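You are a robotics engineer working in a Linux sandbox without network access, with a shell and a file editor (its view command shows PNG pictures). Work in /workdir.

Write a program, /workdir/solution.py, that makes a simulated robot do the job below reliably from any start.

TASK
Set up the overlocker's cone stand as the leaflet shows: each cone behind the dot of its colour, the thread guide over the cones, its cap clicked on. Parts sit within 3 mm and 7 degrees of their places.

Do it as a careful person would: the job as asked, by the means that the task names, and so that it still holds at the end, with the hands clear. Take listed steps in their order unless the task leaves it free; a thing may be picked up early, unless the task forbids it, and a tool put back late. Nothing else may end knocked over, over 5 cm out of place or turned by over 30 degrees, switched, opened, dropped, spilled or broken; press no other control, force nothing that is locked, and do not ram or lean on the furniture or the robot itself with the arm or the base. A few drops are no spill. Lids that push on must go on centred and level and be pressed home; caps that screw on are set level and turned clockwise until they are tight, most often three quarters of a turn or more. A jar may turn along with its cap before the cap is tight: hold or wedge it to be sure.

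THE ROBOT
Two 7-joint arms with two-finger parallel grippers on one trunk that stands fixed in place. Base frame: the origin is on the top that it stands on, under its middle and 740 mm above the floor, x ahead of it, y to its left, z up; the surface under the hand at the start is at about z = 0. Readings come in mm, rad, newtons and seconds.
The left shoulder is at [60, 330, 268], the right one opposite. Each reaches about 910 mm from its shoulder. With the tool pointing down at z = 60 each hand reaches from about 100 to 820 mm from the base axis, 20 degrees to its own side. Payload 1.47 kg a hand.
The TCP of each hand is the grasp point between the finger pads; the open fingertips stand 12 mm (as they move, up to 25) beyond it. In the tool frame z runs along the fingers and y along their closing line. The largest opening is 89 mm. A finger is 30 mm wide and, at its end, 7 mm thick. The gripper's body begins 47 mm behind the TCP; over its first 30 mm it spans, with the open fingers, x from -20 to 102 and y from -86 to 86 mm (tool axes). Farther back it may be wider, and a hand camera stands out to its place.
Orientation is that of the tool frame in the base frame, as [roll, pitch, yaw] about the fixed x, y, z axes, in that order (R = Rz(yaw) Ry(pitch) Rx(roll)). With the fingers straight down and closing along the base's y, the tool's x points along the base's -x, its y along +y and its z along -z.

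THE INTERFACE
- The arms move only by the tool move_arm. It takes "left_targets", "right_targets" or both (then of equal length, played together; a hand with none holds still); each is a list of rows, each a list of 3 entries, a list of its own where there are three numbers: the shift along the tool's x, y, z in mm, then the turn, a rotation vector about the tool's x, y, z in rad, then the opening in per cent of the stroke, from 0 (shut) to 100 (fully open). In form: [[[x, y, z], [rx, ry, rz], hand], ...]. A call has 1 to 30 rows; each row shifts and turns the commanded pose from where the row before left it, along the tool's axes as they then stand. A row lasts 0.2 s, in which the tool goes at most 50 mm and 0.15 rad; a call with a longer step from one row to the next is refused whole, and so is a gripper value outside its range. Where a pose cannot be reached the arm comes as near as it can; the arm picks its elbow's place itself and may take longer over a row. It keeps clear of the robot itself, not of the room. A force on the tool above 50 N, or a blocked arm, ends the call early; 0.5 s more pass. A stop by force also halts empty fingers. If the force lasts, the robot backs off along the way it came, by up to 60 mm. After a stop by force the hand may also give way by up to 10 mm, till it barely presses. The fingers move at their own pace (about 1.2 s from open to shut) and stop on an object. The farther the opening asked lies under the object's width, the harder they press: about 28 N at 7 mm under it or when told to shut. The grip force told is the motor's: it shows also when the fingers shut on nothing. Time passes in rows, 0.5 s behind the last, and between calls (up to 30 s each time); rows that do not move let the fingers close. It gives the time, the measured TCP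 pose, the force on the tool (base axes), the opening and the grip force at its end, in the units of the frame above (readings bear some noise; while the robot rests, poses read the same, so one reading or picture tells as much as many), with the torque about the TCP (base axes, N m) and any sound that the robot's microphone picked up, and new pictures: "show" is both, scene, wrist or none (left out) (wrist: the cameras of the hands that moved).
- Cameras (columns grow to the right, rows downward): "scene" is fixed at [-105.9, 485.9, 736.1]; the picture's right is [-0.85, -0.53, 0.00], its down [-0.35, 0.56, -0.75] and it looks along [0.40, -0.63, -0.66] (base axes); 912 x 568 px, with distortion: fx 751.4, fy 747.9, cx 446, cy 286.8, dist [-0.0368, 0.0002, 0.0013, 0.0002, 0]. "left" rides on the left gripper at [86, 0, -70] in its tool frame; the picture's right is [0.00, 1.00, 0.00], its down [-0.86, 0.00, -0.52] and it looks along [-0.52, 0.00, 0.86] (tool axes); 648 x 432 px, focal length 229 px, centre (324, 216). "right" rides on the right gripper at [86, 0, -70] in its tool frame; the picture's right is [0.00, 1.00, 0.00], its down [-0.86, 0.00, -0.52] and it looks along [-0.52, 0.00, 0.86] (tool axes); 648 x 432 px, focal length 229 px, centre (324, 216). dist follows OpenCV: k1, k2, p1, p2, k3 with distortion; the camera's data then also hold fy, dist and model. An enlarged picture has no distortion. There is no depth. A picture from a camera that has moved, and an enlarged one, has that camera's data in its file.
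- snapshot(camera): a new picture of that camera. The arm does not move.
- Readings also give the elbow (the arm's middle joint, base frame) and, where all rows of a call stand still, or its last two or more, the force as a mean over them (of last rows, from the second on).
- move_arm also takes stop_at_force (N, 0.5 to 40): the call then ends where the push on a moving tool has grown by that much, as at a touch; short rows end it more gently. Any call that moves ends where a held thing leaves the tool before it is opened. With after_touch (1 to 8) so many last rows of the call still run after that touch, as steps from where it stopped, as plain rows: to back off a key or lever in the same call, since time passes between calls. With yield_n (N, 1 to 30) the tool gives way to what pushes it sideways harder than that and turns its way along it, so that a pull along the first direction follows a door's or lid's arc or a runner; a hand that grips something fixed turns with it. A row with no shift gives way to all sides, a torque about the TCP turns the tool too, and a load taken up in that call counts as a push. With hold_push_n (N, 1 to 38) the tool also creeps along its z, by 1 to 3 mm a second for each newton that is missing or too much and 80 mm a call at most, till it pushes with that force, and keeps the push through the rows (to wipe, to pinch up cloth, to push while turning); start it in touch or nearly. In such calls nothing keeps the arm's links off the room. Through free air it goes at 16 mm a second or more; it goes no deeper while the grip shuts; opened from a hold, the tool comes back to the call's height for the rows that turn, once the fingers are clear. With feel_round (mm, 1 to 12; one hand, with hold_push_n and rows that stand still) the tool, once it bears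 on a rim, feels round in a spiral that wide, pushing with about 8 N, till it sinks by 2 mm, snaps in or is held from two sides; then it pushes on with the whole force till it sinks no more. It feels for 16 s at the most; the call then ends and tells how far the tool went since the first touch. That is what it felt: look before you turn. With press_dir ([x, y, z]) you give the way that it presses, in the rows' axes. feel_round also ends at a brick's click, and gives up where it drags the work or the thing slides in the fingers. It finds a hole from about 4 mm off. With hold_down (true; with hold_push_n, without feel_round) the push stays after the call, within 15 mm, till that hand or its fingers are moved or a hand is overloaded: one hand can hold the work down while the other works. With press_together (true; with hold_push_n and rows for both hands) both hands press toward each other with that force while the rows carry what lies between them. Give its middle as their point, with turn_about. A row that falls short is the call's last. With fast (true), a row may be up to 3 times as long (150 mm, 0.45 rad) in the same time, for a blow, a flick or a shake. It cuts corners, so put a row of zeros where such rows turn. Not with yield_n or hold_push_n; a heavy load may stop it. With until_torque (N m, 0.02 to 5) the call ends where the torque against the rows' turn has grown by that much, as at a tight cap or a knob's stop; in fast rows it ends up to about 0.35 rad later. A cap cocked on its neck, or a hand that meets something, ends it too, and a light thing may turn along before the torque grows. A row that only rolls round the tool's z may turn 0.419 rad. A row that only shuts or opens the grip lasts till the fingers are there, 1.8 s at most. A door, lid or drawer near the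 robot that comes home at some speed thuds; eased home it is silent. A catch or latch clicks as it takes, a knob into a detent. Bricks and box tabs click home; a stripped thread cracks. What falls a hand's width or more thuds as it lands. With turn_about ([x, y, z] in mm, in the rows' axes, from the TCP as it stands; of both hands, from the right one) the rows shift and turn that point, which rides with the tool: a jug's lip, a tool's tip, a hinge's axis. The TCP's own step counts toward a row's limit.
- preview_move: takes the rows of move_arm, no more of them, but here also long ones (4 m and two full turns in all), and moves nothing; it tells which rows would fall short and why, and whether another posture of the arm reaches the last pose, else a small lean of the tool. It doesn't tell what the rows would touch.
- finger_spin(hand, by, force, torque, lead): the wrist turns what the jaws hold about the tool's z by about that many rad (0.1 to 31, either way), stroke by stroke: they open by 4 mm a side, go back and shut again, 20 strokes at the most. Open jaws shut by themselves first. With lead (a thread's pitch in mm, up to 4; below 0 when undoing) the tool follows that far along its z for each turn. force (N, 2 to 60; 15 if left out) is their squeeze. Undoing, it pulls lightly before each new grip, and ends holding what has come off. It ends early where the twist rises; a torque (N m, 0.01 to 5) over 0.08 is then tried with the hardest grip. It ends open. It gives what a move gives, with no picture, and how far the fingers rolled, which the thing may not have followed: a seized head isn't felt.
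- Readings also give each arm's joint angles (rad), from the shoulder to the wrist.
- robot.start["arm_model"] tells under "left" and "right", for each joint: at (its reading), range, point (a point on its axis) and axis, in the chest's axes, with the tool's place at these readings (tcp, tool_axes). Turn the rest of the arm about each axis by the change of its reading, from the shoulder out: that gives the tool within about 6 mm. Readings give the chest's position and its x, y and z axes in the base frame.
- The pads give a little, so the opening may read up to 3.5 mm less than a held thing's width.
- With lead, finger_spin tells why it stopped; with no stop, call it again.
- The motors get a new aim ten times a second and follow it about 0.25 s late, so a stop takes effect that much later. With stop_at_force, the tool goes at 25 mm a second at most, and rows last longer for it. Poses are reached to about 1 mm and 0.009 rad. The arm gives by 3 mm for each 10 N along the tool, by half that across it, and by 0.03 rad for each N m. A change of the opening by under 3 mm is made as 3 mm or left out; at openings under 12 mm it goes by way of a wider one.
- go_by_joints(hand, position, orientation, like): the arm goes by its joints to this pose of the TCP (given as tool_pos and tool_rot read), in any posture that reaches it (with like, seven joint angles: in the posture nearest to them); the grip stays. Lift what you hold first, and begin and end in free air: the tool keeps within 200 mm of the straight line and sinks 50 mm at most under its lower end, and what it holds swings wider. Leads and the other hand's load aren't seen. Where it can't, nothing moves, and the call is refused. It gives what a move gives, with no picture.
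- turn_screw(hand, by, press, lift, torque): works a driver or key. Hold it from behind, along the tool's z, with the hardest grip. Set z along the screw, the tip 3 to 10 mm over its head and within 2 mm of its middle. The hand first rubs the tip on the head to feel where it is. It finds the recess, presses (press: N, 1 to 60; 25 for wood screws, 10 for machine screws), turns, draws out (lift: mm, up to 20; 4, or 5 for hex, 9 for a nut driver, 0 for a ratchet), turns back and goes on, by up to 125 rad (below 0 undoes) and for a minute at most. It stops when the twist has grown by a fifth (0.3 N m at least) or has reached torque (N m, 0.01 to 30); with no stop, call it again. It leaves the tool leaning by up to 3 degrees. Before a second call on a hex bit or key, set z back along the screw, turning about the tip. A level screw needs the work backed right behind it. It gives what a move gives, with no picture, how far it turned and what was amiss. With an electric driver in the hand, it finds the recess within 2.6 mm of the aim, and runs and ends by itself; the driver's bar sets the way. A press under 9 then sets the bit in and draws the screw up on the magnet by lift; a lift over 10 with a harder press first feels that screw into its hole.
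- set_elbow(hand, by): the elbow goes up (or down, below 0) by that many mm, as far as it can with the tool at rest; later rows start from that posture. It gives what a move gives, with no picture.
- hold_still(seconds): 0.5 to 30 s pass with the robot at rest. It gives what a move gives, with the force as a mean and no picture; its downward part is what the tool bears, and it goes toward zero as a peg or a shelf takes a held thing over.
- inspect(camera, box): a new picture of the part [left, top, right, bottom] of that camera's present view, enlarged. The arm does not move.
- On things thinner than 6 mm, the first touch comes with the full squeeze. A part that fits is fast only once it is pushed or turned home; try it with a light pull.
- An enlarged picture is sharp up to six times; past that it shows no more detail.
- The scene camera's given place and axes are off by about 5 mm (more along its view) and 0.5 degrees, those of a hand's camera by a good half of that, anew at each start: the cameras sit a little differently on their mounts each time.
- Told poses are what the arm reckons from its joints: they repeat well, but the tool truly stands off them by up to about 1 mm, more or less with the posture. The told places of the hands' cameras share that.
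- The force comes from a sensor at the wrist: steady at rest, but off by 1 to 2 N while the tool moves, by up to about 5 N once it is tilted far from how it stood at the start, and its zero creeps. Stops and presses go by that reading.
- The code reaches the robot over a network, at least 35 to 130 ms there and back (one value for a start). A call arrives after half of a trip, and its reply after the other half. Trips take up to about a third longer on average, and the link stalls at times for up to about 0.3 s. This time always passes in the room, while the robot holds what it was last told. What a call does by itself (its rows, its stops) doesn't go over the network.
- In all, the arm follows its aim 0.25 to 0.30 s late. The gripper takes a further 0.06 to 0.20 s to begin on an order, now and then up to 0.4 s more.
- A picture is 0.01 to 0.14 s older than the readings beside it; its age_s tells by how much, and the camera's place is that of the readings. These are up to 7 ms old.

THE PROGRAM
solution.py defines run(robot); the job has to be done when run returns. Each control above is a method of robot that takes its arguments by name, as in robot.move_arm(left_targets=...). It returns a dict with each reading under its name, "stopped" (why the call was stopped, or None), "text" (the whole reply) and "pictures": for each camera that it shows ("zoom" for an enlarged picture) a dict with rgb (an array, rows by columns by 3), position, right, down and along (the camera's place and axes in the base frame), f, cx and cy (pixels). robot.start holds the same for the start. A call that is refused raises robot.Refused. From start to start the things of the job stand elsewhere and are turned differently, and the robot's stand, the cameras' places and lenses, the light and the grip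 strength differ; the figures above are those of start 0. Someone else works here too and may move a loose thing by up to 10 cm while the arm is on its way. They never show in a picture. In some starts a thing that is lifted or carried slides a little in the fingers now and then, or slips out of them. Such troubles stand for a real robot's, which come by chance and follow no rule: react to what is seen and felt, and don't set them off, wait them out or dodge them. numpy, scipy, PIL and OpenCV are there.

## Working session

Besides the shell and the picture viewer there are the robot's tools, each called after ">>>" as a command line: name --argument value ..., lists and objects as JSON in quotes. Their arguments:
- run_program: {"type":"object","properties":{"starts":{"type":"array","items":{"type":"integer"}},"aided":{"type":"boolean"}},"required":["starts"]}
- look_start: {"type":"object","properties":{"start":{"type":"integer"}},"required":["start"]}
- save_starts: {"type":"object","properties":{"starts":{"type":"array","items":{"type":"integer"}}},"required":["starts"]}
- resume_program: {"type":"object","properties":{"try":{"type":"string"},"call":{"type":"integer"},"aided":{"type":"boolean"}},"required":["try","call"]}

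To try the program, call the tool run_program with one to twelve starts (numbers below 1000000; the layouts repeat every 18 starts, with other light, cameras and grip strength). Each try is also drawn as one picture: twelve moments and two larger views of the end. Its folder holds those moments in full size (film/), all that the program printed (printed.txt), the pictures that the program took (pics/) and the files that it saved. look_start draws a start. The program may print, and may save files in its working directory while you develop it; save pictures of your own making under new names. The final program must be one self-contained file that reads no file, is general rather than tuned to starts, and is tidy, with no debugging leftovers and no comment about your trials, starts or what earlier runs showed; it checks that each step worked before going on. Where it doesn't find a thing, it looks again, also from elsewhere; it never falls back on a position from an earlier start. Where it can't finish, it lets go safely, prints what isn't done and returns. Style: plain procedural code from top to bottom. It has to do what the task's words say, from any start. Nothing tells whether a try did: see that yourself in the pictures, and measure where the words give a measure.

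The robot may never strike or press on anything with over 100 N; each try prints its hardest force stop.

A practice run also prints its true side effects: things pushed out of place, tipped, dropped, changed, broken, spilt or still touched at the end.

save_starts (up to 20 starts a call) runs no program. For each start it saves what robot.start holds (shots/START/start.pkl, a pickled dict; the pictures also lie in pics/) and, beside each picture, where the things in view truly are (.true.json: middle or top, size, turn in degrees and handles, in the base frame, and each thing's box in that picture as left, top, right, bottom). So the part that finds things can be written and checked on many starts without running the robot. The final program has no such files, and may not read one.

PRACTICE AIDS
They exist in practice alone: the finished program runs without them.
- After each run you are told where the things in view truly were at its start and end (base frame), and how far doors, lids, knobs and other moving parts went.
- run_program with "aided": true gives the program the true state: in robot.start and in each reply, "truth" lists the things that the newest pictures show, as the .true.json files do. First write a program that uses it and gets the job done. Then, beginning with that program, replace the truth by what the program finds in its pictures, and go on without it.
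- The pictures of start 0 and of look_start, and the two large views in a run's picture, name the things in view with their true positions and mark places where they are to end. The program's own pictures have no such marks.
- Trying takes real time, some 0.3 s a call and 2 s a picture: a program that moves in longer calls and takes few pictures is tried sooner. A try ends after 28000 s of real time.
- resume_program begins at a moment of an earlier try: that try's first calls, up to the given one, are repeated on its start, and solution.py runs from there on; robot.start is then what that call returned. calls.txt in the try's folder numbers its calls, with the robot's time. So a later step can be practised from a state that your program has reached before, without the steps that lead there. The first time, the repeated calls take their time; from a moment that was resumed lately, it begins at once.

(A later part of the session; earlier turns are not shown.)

```bash
cd /workdir && wc -l src/*.py && cat build.sh && cat src/a_parts.py
```

```text
  200 src/a_parts.py
  227 src/b_motion.py
  187 src/c1_fit.py
  246 src/c2_find.py
  256 src/c3_look.py
  177 src/d_plan.py
  297 src/e_job.py
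   47 src/z_dev.py
   46 src/z_rec.py
 1683 total
#!/bin/bash
cd /workdir/src
MAIN="a_parts.py b_motion.py c1_fit.py c2_find.py c3_look.py d_plan.py e_job.py"
case $1 in
 dev) cat $MAIN z_rec.py z_dev.py > ../solution.py; [ -n "$2" ] && echo "$2" >> ../solution.py;;
 final) cat $MAIN > ../solution.py;;
esac
python3 -m py_compile ../solution.py && wc -l ../solution.py
"""Sets up the overlocker's cone stand in the order of its leaflet.

Every part goes through the same round: find it with a hand camera, measure it from close by,
take it, measure it in the fingers, measure its seat, ease it in by feel, and look at the result.
Lengths are in mm and angles in rad. A pose is a 4 x 4 matrix in the base frame; a part's own
frame has its origin in the middle of its foot and z along its axis.
"""
from itertools import permutations
from types import SimpleNamespace

import cv2
import numpy as np
from scipy.optimize import least_squares
from scipy.spatial import ConvexHull, KDTree
from scipy.spatial.transform import Rotation


class Mishap(Exception):
    """A move or a check went wrong; the step is taken up again from a fresh look."""


# ---------------------------------------------------------------- poses

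def shift(x=0.0, y=0.0, z=0.0):
    pose = np.eye(4)
    pose[:3, 3] = x, y, z
    return pose


def turn(x=0.0, y=0.0, z=0.0):
    pose = np.eye(4)
    pose[:3, :3] = cv2.Rodrigues(np.array([x, y, z], float))[0]
    return pose


def inverse(pose):
    return np.linalg.inv(pose)


def moved(pose, points):
    return np.asarray(points, float) @ pose[:3, :3].T + pose[:3, 3]


def unit(vector):
    return vector / (np.linalg.norm(vector, axis=-1, keepdims=True) + 1e-9)


def wrapped(angle):
    return (angle + np.pi) % (2 * np.pi) - np.pi


def apart(one, other):
    """The level distance between two poses."""
    return np.linalg.norm(one[:2, 3] - other[:2, 3])


def lean(pose):
    return np.arccos(np.clip(pose[2, 2], -1, 1))


def heading(pose):
    return np.arctan2(-pose[0, 1], pose[1, 1])


# ---------------------------------------------------------------- the parts

def disc(radius, z, x=0.0, y=0.0):
    angles = np.linspace(0, 2 * np.pi, 40, endpoint=False)
    return np.c_[x + radius * np.cos(angles), y + radius * np.sin(angles), np.full(40, z)]


def oblong(length, width, z, x=0.0, y=0.0):
    corners = np.array([[1, 1], [-1, 1], [-1, -1], [1, -1]]) * [length / 2, width / 2] + [x, y]
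    return np.c_[corners, np.full(4, z)]


def turned(*profile):
    """A convex round body from (radius, height) pairs."""
    return [disc(radius, z) for radius, z in profile]


def block(length, width, bottom, top, x=0.0, y=0.0):
    return [oblong(length, width, bottom, x, y), oblong(length, width, top, x, y)]


PLATE = 22.0                                # thickness of the stand's base plate
SLOTS = (-114.0, -38.0, 38.0, 114.0)        # the pins' places along the plate
DOT = -40.0                                 # from a pin to its coloured dot
SOCKET = 50.0                               # from the row of pins to the mast
RACK = (-78.0, -26.0, 26.0, 78.0)           # the pins' places along their rack
COLOURS = ('red', 'blue', 'green', 'yellow')

# Each shape is a list of convex bodies from the bottom up, each with the edges on its end faces.
SHAPES = {
    'mat': [(block(278, 858, 0, 9), [oblong(278, 858, 9)])],
    'plate': [(block(86, 304, 0, PLATE, -7),
               [oblong(86, 304, PLATE, -7)] + [disc(radius, PLATE, x, y) for radius, x in ((4.3, 0), (7, DOT))
                                               for y in SLOTS]),
              (block(32, 36, 0, 40, 52), [oblong(32, 36, 40, 52), oblong(14.6, 14.6, 40, SOCKET)])],
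    'rack': [(block(30, 200, 0, 21), [oblong(30, 200, 21)] + [disc(4.4, 21, 0, y) for y in RACK])],
    'low block': [(block(28, 28, 0, 24), [oblong(28, 28, 24)])],
    'tall block': [(block(28, 28, 0, 30), [oblong(28, 28, 30)])],
    'rests': [(block(36, 10, 0, 12, x, y), [oblong(36, 10, 12, x, y)]) for x, y in ((0, 0), (-50, 84), (-50, -84))],
    'pin': [(turned((2.8, 0), (3.95, 1.8), (3.95, 98.2), (2.8, 100)), [disc(2.8, 0), disc(2.8, 100)])],
    'felt': [(turned((26, 0), (26.9, 1), (26.9, 9), (26, 10)), [disc(26, 10), disc(5.9, 10)])],
    'holder': [(turned((21, 0), (16.9, 33.6), (13, 38)), [disc(21, 0), disc(6.5, 0), disc(13, 38), disc(4.45, 38)])],
    'cone': [(turned((26.4, 0), (28.9, 15.5), (20.8, 97.4), (17.4, 102)), []),
             (turned((12.9, 102), (11.75, 112)), [disc(11.75, 112), disc(8.6, 112)])],
    'thick mast': [(block(13.8, 13.8, 0, 136), []),
                   (block(17.5, 17.5, 136, 165), [oblong(17.5, 17.5, 165), oblong(10.6, 10.6, 165)])],
    'thin mast': [(block(9.8, 9.8, 0, 86), []),
                  (block(17.7, 17.7, 86, 89), [oblong(17.7, 17.7, 89)]),
                  (block(9.8, 9.8, 89, 101.5), [oblong(9.8, 9.8, 101.5)]),
                  (turned((4, 101.5), (4, 111.4), (2.9, 114)), [disc(2.9, 114)])],
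    'guide': [(block(14, 248, 0, 10, -50), [oblong(14, 248, 10, -50)]),
              (block(32, 14, 0, 10, -27), []),
              (block(22, 22, 0, 14), [oblong(22, 22, 14), oblong(10.4, 10.4, 14)])],
    'cap': [(turned((11.8, 0), (11.8, 17.5), (9.9, 20)), [disc(11.8, 0), disc(4.2, 0), disc(11.8, 17.5), disc(9.9, 20)])],
}

# How a part is handled. height: its length; sides: in how many ways it fits (0 if it is round);
# tips: where on it the fingertips go; width: what it measures there; waist and girth: the same when it
# is found lying; widest: the most that a good grip reads; wide or narrow, and squeeze: the openings
# before and in the grip; depth: how far it slides from the mouth of its seat to the bottom; short: how
# far above the bottom it is let go; gap: from how high the seat shows past it.
HANDLING = {
    'pin': SimpleNamespace(height=100, sides=0, tips=56, width=8, waist=30, girth=8, widest=11,
                           wide=30, narrow=15, squeeze=0, depth=18, short=0, gap=30),
    'felt': SimpleNamespace(height=10, sides=0, tips=2.5, width=50, waist=2.5, girth=50, widest=56,
                            wide=68, narrow=60, squeeze=49, depth=82, short=14, gap=55),
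    'holder': SimpleNamespace(height=38, sides=0, tips=14, width=38, waist=8, girth=38, widest=45,
                              wide=56, narrow=48, squeeze=0, depth=72, short=0, gap=50),
    'cone': SimpleNamespace(height=112, sides=0, tips=76, width=46, waist=52, girth=49, widest=56,
                            wide=66, narrow=57, squeeze=0, depth=72, short=0, gap=85),
    'thick mast': SimpleNamespace(height=165, sides=4, tips=137, width=18, waist=78, girth=14, widest=20.5,
                                  wide=40, narrow=24, squeeze=0, depth=31.7, short=0, gap=60),
    'thin mast': SimpleNamespace(height=114, sides=4, tips=92, width=10, waist=33, girth=14, widest=12.5,
                                 wide=32, narrow=18, squeeze=0, depth=27, short=0, gap=45),
    'guide': SimpleNamespace(height=14, sides=1, tips=2, width=22, waist=2, girth=22, widest=25,
                             wide=44, narrow=28, squeeze=0, depth=25, short=0, gap=45),
    'cap': SimpleNamespace(height=20, sides=0, tips=5, width=24, waist=2, girth=23, widest=27,
                           wide=42, narrow=30, squeeze=0, depth=11, short=0, gap=35),
}
STANDS_ALONE = ('felt', 'holder', 'cone', 'cap')
COMES_IN = {'pin': 'rack', 'thick mast': 'tall block', 'thin mast': 'low block', 'guide': 'rests'}
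RESTS_ON = {'pin': 'plate', 'felt': 'pin', 'holder': 'pin', 'cone': 'plate',
            'thick mast': 'plate', 'thin mast': 'thick mast', 'guide': 'thin mast', 'cap': 'thin mast'}
FOOT = {'pin': 4, 'felt': 18, 'holder': 28, 'cone': 32,         # how high over the foot of what it rests on
        'thick mast': 8.3, 'thin mast': 138, 'guide': 89, 'cap': 103}
SAG = np.array([-6, 0, 0, 0, -0.1, 0])      # how the guide's weight leans it within the play of the masts


def thing(kind, pose, colour=None):
    return SimpleNamespace(kind=kind, pose=pose, colour=colour, score=0.0)


def middle(item):
    """The middle of a thing's main body."""
    return moved(item.pose, np.vstack(SHAPES[item.kind][0][0]).mean(axis=0))


def forget(job, item):
    job.things = [other for other in job.things if other is not item]


def like_things(job):
    """The loose parts of the kind that is wanted now."""
    return [item for item in job.things if (item.kind, item.colour) == job.wanted]


def seat_of(job, kind, slot):
    """Where a part's foot belongs."""
    if RESTS_ON[kind] != 'plate':
        return job.fitted[RESTS_ON[kind], slot].pose @ shift(z=FOOT[kind])
    return job.plate.pose @ (shift(SOCKET, 0, FOOT[kind]) if kind == 'thick mast' else shift(0, SLOTS[slot], FOOT[kind]))


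def along_edges(ring, spacing):
    """Points along a closed line, at most about `spacing` from each other."""
    sides = np.roll(ring, -1, axis=0) - ring
    counts = np.ceil(np.linalg.norm(sides, axis=1) / spacing).astype(int)
    side = np.repeat(np.arange(len(ring)), counts)
    share = (np.arange(len(side)) - (np.cumsum(counts) - counts)[side]) / counts[side]
    return ring[side] + share[:, None] * sides[side]


def skin(kind):
    """Points all over a shape's sides, for keeping clear of it."""
    points = []
    for rings, _ in SHAPES[kind]:
        for low, high in zip(rings, rings[1:]):
            for ring in np.linspace(low, high, 2 + int((high[0, 2] - low[0, 2]) / 12)):
                points.append(along_edges(ring, 8) if len(ring) == 4 else ring[::2])
    return np.vstack(points)


SKINS = {kind: skin(kind) for kind in SHAPES}
CORNERS = {kind: np.vstack([ring for rings, _ in shape for ring in rings]) for kind, shape in SHAPES.items()}
```

```bash
cd /workdir && cat src/b_motion.py src/c1_fit.py
```

```text
# ---------------------------------------------------------------- moving the arms

SHOULDERS = {'left': np.array([60.0, 330.0, 268.0]), 'right': np.array([60.0, -330.0, 268.0])}
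FEET = {'left': (60.0, 330.0), 'right': (60.0, -330.0), 'trunk': (0.0, 0.0)}
OUTWARD = {'left': 1, 'right': -1}
OTHER = {'left': 'right', 'right': 'left'}
UPPER_ARM, FOREARM, WRIST_OFFSET, HAND_LENGTH = 297.7, 351.2, 76.0, 247.0
STROKE = 89.2
BULGES = np.array([[90, 0, -80], [0, 65, -40], [0, -65, -40], [-37, 0, -110]])      # camera, knuckles, back
DOWN = turn(y=np.pi)                        # fingers straight down, closing along the base's y


def fingertips(opening):
    """How far the fingertips stand beyond the TCP."""
    return np.sqrt(55 ** 2 - (opening / 2 - 8.2) ** 2) - 30


def bearing(hand, pose):
    return np.arctan2(pose[1, 3] - SHOULDERS[hand][1], pose[0, 3] - SHOULDERS[hand][0])


def radius(hand, pose):
    return np.linalg.norm(pose[:2, 3] - SHOULDERS[hand][:2])


def around(hand, angle, distance, z, twist):
    """A downward tool pose given about the arm's own axis; twist 0 has the camera on the inside."""
    return shift(*SHOULDERS[hand][:2], z) @ turn(z=angle) @ shift(distance) @ turn(z=twist) @ DOWN


def posture(hand, tool, flipped):
    """The arm with its elbow up at this tool pose, or None if it is too near a limit there.

    With the wrist flipped over, the hand gets close to the arm's own base but less far out.
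    """
    if np.linalg.norm(moved(tool, BULGES)[:, :2] - FEET[hand], axis=1).min() < 97:
        return None
    axis = tool[:3, 2]
    back = tool[:3, 3] - HAND_LENGTH * axis - SHOULDERS[hand]
    forearm = unit(back * [1, 1, 0])
    for _ in range(5):
        wrist = back + (1 if flipped else -1) * WRIST_OFFSET * unit(forearm - forearm @ axis * axis)
        span = np.linalg.norm(wrist)
        if not 172 < span < 632:
            return None
        q1 = np.arctan2(wrist[1], wrist[0])
        q2 = (np.arctan2(np.hypot(*wrist[:2]), wrist[2]) - 0.1773
              - np.arccos((UPPER_ARM ** 2 + span ** 2 - FOREARM ** 2) / (2 * UPPER_ARM * span)))
        q4 = np.arccos((span ** 2 - UPPER_ARM ** 2 - FOREARM ** 2) / (2 * UPPER_ARM * FOREARM)) + 0.4
        frame = (turn(z=q1) @ turn(y=q2 + q4))[:3, :3]
        forearm = frame[:, 2]
    rest = frame.T @ tool[:3, :3] * [-1, -1, 1]
    mirror = -OUTWARD[hand]
    q5 = mirror * np.arctan2(rest[1, 2], rest[0, 2])
    q6 = np.arccos(np.clip(rest[2, 2], -1, 1))
    q7 = mirror * np.arctan2(rest[2, 1], -rest[2, 0])
    if flipped:
        if not -1.2 < q5 < 0.25 or q6 > 1.6:
            return None
        q5, q6, q7 = min(q5 + np.pi, 2.85), -q6, wrapped(q7 + np.pi)
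    if abs(q7) > (2.75 if flipped else 2.85) or abs(q5) > 2.85 or not 0.15 < abs(q6) < 2.6 or abs(q1) > 2.6:
        return None
    return SimpleNamespace(angles=[mirror * q1, q2, 0, q4, q5, q6, q7], span=span,
                           wrist=wrist + SHOULDERS[hand], forearm=forearm)


def tool_pose(job, hand):
    pose = shift(*job.now[hand + '_tool_pos'])
    pose[:3, :3] = Rotation.from_euler('xyz', job.now[hand + '_tool_rot']).as_matrix()
    return pose


def command(job, hand, control, /, **arguments):
    """Runs one control that moves an arm, and returns why it stopped early ('' if it did not)."""
    job.now = control(**arguments)
    stopped = job.now['stopped'] or ''
    job.heard += ' ' + str(job.now.get('heard', ''))
    job.aim[hand] = tool_pose(job, hand)
    if 'left the tool' in stopped and job.held:
        raise Mishap('it slipped out of the fingers')
    if 'out of reach' in job.now['text']:
        raise Mishap(f'the {hand} arm fell short')
    return stopped


def rows_to(job, hand, goal, step):
    """Equal rows that lead straight from the commanded pose to the goal."""
    start = job.aim[hand]
    way = start[:3, :3].T @ (goal[:3, 3] - start[:3, 3])
    spin = Rotation.from_matrix(start[:3, :3].T @ goal[:3, :3]).as_rotvec()
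    count = 1 + int(max(np.linalg.norm(way) / step, np.linalg.norm(spin) / 0.14))
    return [[(turn(*spin * i / count)[:3, :3].T @ way / count).tolist(), (spin / count).tolist(),
             min(100.0, job.opening[hand] / STROKE * 100)] for i in range(count)]


def line(job, hand, goal, step=45, touch=None):
    """Moves straight to the goal. With `touch` (N) it ends at a contact, and then returns True."""
    start = job.aim[hand]
    rows = rows_to(job, hand, goal, step)
    guard = {'stop_at_force': touch} if touch else {}
    for first in range(0, len(rows), 30):
        stopped = command(job, hand, job.robot.move_arm, **{hand + '_targets': rows[first:first + 30]}, **guard)
        if stopped and not touch:
            raise Mishap('the hand met something on its way')
        if stopped:
            if "row's line" in stopped:
                way = unit(goal[:3, 3] - start[:3, 3])
                reached = start[:3, 3] + way * ((job.aim[hand][:3, 3] - start[:3, 3]) @ way)
                job.aim[hand] = shift(*reached - goal[:3, 3]) @ goal
            return True
    if np.linalg.norm(job.aim[hand][:3, 3] - goal[:3, 3]) < 2.5:
        job.aim[hand] = goal
    return False


def in_reach(job, hand, goal):
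    rows = rows_to(job, hand, goal, 45)
    return 'every row is in reach' in job.robot.preview_move(**{hand + '_targets': rows})['text']


def set_fingers(job, hand, opening):
    aim = job.aim[hand]
    job.opening[hand] = opening
    command(job, hand, job.robot.move_arm, **{hand + '_targets': rows_to(job, hand, aim, 1)})
    job.aim[hand] = aim


def press(job, hand, seat, force, seconds=1.2, **options):
    """Pushes down along a seat's axis."""
    rows = rows_to(job, hand, job.aim[hand], 1) * round(seconds / 0.2)
    way = -seat[:3, 2] @ job.aim[hand][:3, :3]
    if way[2] < 0.98:
        options['press_dir'] = way.tolist()
    command(job, hand, job.robot.move_arm, **{hand + '_targets': rows}, hold_push_n=force, **options)


def arc(hand, start, goal, flipped, count):
    """Poses on the way round the arm's own axis, with the wrist rolling through its free range."""
    ends = []
    for pose in (start, goal):
        twist = heading(pose) - bearing(hand, pose)
        place = [bearing(hand, pose), radius(hand, pose), pose[2, 3], wrapped(twist) if flipped else twist % (2 * np.pi)]
        slant = inverse(around(hand, *place)) @ pose
        ends.append(np.r_[place, Rotation.from_matrix(slant[:3, :3]).as_rotvec()])
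    return [around(hand, *place[:4]) @ turn(*place[4:]) for place in np.linspace(*ends, count + 1)[1:]]


def by_joints(job, hand, goal, flipped):
    """Goes to a pose by the joints, which also puts the elbow back up. Returns False if it cannot."""
    arm = posture(hand, goal, flipped)
    if arm is None:
        return False
    try:
        stopped = command(job, hand, job.robot.go_by_joints, hand=hand, position=goal[:3, 3].tolist(),
                          orientation=Rotation.from_matrix(goal[:3, :3]).as_euler('xyz').tolist(),
                          like=[float(angle) for angle in arm.angles])
    except job.robot.Refused:
        return False
    if stopped:
        raise Mishap('the arm met something on its way')
    job.aim[hand] = goal
    return True


def leaning(hand, pose):
    """The pose leant sideways, which takes a flipped wrist off its limit."""
    angle = bearing(hand, pose)
    place = shift(*pose[:3, 3])
    return place @ turn(*0.2 * OUTWARD[hand] * np.array([np.cos(angle), np.sin(angle), 0])) @ inverse(place) @ pose


def swing(job, hand, goal, flipped):
    """Goes to a pose through free air: by the joints, or else in short legs, some of them by rows."""
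    legs = 1 + int(abs(bearing(hand, goal) - bearing(hand, job.aim[hand])) / 1.4)
    if all(by_joints(job, hand, pose, flipped) for pose in arc(hand, job.aim[hand], goal, flipped, legs)):
        return
    way = arc(hand, job.aim[hand], goal, flipped, 3)
    if flipped and is_flipped(job, hand):
        way = [leaning(hand, pose) for pose in [job.aim[hand]] + way] + [goal]
    for pose in way:
        if not by_joints(job, hand, pose, flipped):
            if flipped == is_flipped(job, hand) and in_reach(job, hand, pose):
                line(job, hand, pose)
            elif pose is way[-1]:
                raise Mishap(f'the {hand} arm cannot go there')


def is_flipped(job, hand):
    return job.now[hand + '_joint angles'][5] < 0


def raised(job, tool, hang=25.0):
    """The tool lifted till what hangs under it passes over everything."""
    return shift(z=job.tallest + 55 + hang - tool[2, 3]) @ tool


def rise(job, hand, hang=25.0):
    """Lifts the hand straight up, or aslant where the arm cannot."""
    high = raised(job, job.aim[hand], hang)
    if high[2, 3] > job.aim[hand][2, 3] + 5:
        outward = unit(high[:2, 3] - FEET[hand])
        goals = (shift(*size * outward) @ high for size in (0, 25, -25, 80, -80))
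        line(job, hand, next((goal for goal in goals if in_reach(job, hand, goal)), high))


def sideways(job, hand):
    """The nearer of the two twists that suit the wrist both ways round."""
    twist = wrapped(heading(job.aim[hand]) - bearing(hand, job.aim[hand]))
    return np.pi / 2 if twist > 0 else -np.pi / 2


def park(job, hand):
    swing(job, hand, around(hand, 1.3 * OUTWARD[hand], 450, 330, sideways(job, hand)), is_flipped(job, hand))


def travel(job, hand, goal, flipped):
    """Brings a raised hand to another raised pose, after the other arm has made way."""
    for other in job.at_work - {hand}:
        park(job, other)
    job.at_work = {hand}
    if flipped != is_flipped(job, hand):
        open_air = around(hand, np.clip(bearing(hand, goal), -0.7, 0.7), 330, 370, sideways(job, hand))
        swing(job, hand, open_air, not flipped)
        swing(job, hand, open_air, flipped)
    swing(job, hand, goal, flipped)




# ---------------------------------------------------------------- fitting a shape to pictures

BODIES = {kind: [np.unique(ConvexHull(np.vstack([ring[::1 + len(ring) // 40] for ring in rings])).equations.round(4), axis=0)
                 for rings, _ in shape] for kind, shape in SHAPES.items()}


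def project(view, points):
    """The pixels where points show, and how many pixels make a millimetre there."""
    local = (points - view.camera[:3, 3]) @ view.camera[:3, :3]
    scale = view.f / np.maximum(local[..., 2:], 5)
    return local[..., :2] * scale + view.centre, scale[..., 0]


def sample(image, pixels):
    return cv2.remap(image, pixels.astype(np.float32), None, cv2.INTER_LINEAR)


def blot(mask, pixels):
    cv2.fillConvexPoly(mask, cv2.convexHull(pixels.round().astype(np.int32)), 0)


def view_of(job, hand, reply):
    """A hand camera's picture, with where it was taken from and which of it is clear of the hand."""
    picture = reply['pictures'].get('zoom') or reply['pictures'][hand]
    camera = shift(*picture['position'])
    camera[:3, :3] = np.c_[picture['right'], picture['down'], picture['along']]
    view = SimpleNamespace(hand=hand, camera=camera @ job.mounts[hand], f=picture['f'], rgb=picture['rgb'],
                           centre=np.array([picture['cx'], picture['cy']]) - 0.5, edges={}, tints={},
                           clear=np.pad(np.ones(np.subtract(picture['rgb'].shape[:2], 6), np.float32), 3))
    half = job.now[hand + '_grip_width'] / 2
    finger = np.vstack([oblong(31, 10, fingertips(2 * half) + 1, 0, half + 4.5),
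                        oblong(33, 26, -25, 0, half + 12.5), oblong(33, 26, -60, 0, half + 12.5)])
    knuckle = np.vstack([oblong(38, 24, -12, 0, half + 16), oblong(38, half + 30, -60, 0, half / 2 + 35)])
    palm = np.vstack(block(72, 130, -80, -46, -4))
    for corners in (finger, finger * [1, -1, 1], knuckle, knuckle * [1, -1, 1], palm):
        blot(view.clear, project(view, moved(tool_pose(job, hand), corners))[0])
    return view


def is_behind(eye, points, pose, planes):
    """Which of the points a convex body hides from the eye."""
    heights = moved(inverse(pose), np.vstack([eye, points])) @ planes[:, :3].T + planes[:, 3] + 0.25
    start, end = heights[0], heights[1:]
    crossing = start / (start - end + 1e-9)
    enters = np.where(start > 0, np.where(end > 0, 2, crossing), 0).max(axis=1)
    leaves = np.where((start <= 0) & (end > 0), crossing, 1).min(axis=1)
    return enters < leaves


def in_sight(view, points, items):
    """Which of the points are in the picture and hidden neither by the hand nor by these things."""
    pixels, _ = project(view, points)
    seen = sample(view.clear, pixels[None])[0] > 0.5
    low, high = pixels[seen].min(axis=0, initial=1e6), pixels[seen].max(axis=0, initial=-1e6)
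    for item in items:
        covered, _ = project(view, moved(item.pose, CORNERS[item.kind]))
        if (covered.min(axis=0) < high).all() and (covered.max(axis=0) > low).all():
            for planes in BODIES[item.kind]:
                seen[seen] = ~is_behind(view.camera[:3, 3], points[seen], item.pose, planes)
    return seen


def outline(view, item, others):
    """Points on the edges that a thing shows in a picture, and the pixel directions across these edges."""
    lines = []
    for rings, edges in SHAPES[item.kind]:
        corners = np.vstack(rings)
        pixels, _ = project(view, moved(item.pose, corners))
        lines += [corners[cv2.convexHull(pixels.astype(np.float32), returnPoints=False)[:, 0]]] + edges
    lines = [moved(item.pose, along_edges(line, max(2.5, np.ptp(CORNERS[item.kind]) / 100))) for line in lines]
    starts, ends = np.vstack(lines), np.vstack([np.roll(line, -1, axis=0) for line in lines])
    seen = in_sight(view, (starts + ends) / 2, [item] + others)
    along = unit(project(view, ends[seen])[0] - project(view, starts[seen])[0])
    return (starts + ends)[seen] / 2, along[:, ::-1] * [1, -1]


def edge_strength(view, blur, pixels, across):
    """How clearly, from 0 to 1, the picture changes in the direction `across` at each row of pixels."""
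    blur = round(max(1.0, blur))
    if blur not in view.edges:
        smooth = cv2.GaussianBlur(view.rgb + np.float32(12), (0, 0), blur)
        level = cv2.GaussianBlur(smooth, (0, 0), 2 * blur)
        red, green, blue = np.moveaxis((cv2.Sobel(smooth, -1, 1, 0) + 1j * cv2.Sobel(smooth, -1, 0, 1)) / level, 2, 0)
        squares = (0.3 * blur) ** 2 * ((red + green + blue) ** 2 / 9 + 2 * (red - green) ** 2 + 2 * (blue - green) ** 2)
        view.edges[blur] = np.dstack([squares.real, squares.imag]).astype(np.float32)
    doubled = np.c_[across[:, 0] ** 2 - across[:, 1] ** 2, 2 * across[:, 0] * across[:, 1]]
    step = np.sqrt(np.maximum(0, np.einsum('ijk,ik->ij', sample(view.edges[blur], pixels), doubled)))
    return step / (step + 0.1)


def match_edges(view, item, others, reach):
    """Pairs the thing's outline with the nearest edges of the picture, up to `reach` mm away.

    Gives the points, the normals of the planes through the eye that they should lie in, and the
    weights of these pairs; None where the thing is out of sight.
    """
    points, across = outline(view, item, others)
    if len(points) < 8:
        return None
    pixels, scale = project(view, points)
    steps = np.linspace(-1, 1, 25)
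    probes = pixels[:, None] + across[:, None] * (np.maximum(reach * scale, 1.5)[:, None] * steps)[..., None]
    strength = edge_strength(view, np.median(scale) * reach / 7, probes, across)
    peaks = (strength >= np.roll(strength, 1, axis=1)) & (strength >= np.roll(strength, -1, axis=1))
    merit = (strength * peaks * np.exp(-steps ** 2))[:, 1:-1]
    found = probes[np.arange(len(points)), merit.argmax(axis=1) + 1]
    normals = np.c_[across, -np.sum(across * (found - view.centre), axis=1) / view.f] @ view.camera[:3, :3].T
    return SimpleNamespace(view=view, points=points, normals=normals, weights=merit.max(axis=1),
                           noise=np.maximum(reach / 4, 0.5 / scale))


def misfit(match, motion):
    """The weighted gaps between matched edges once the thing has moved; wild ones count for little."""
    gaps = np.sum((moved(motion, match.points) - match.view.camera[:3, 3]) * match.normals, axis=1) / match.noise
    return match.weights * gaps / np.sqrt(1 + gaps ** 2 / 2) * np.sqrt(min(1, 60 / len(gaps)))


def change_in(frame, change):
    """The motion in the base frame for a shift and a turn in this frame's axes."""
    return frame @ shift(*change[:3]) @ turn(*change[3:]) @ inverse(frame)


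def scan(views, item, others, frame, span):
    """Shifts the thing, by up to `span` along the frame's axes, to where its outline meets most edges."""
    step = max(1.2, max(span) / (8 if min(span) else 12))
    grid = np.stack(np.meshgrid(*[step * np.arange(-(size // step), size // step + 1) for size in span]), axis=-1)
    shifts = grid.reshape(-1, 3) @ frame[:3, :3].T
    score = -0.03 * np.linalg.norm(shifts, axis=1) / max(span)
    for view in views:
        points, across = outline(view, item, others)
        if len(points) >= 8:
            few = slice(None, None, 1 + len(points) // 200)
            pixels, scale = project(view, points[few, None] + shifts)
            score += edge_strength(view, 0.5 * step * np.median(scale), pixels, across[few]).mean(axis=0)
    item.pose = shift(*shifts[score.argmax()]) @ item.pose


def fit(views, item, others, frame, slack, span=None):
    """Moves the thing so that its outline lies on the pictures' edges. Returns how well it does, 0 to 1.

    `slack` tells how far off the thing's pose is likely to be, as shifts along and turns about the
    axes of `frame`; `span` asks for a wider search first.
    """
    guess = item.pose
    if span:
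        scan(views, item, others, frame, span)
    frame = item.pose @ inverse(guess) @ frame
    start, slack, amounts = item.pose, np.array(slack, float), np.zeros(6)
    for reach in (4, 2.5, 2.5, 1.5, 1.0, 0.7):
        matches = [match for view in views for match in [match_edges(view, item, others, reach)] if match]
        if not matches:
            return 0.0
        undo = start @ inverse(item.pose)

        def residuals(amounts):
            motion = change_in(frame, amounts * slack) @ undo
            return np.concatenate([misfit(match, motion) for match in matches] + [amounts])

        amounts = least_squares(residuals, amounts, method='lm', max_nfev=40).x
        item.pose = change_in(frame, amounts * slack) @ start
    return np.concatenate([match.weights for match in matches]).mean()


def calibrate(job, hand, views):
    """Works out how a camera really sits on its mount, from its pictures of the plate from all round."""
    for span in (18, 5):
        sights = []
        for view in views:
            seen = thing('plate', job.plate.pose)
            if fit([view], seen, [], seen.pose, (5, 5, 10, 0.01, 0.01, 0.01), (span, span, span)) > 0.33:
                sights.append((match_edges(view, seen, [], 1.5), inverse(seen.pose)))

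        def poses(amounts):
            return (change_in(np.eye(4), amounts[:6] * (4, 4, 10, 0.006, 0.006, 0.006)),
                    change_in(job.plate.pose, amounts[6:] * (8, 8, 0, 0, 0, 0.03)) @ job.plate.pose)

        def residuals(amounts):
            mount, pose = poses(amounts)
            return np.concatenate([misfit(match, match.view.camera @ inverse(match.view.camera @ mount) @ pose @ undo)
                                   for match, undo in sights] + [amounts])

        mount, job.plate.pose = poses(least_squares(residuals, np.zeros(12)).x)
        job.mounts[hand] = job.mounts[hand] @ mount
        for view in views:
            view.camera = view.camera @ mount
```

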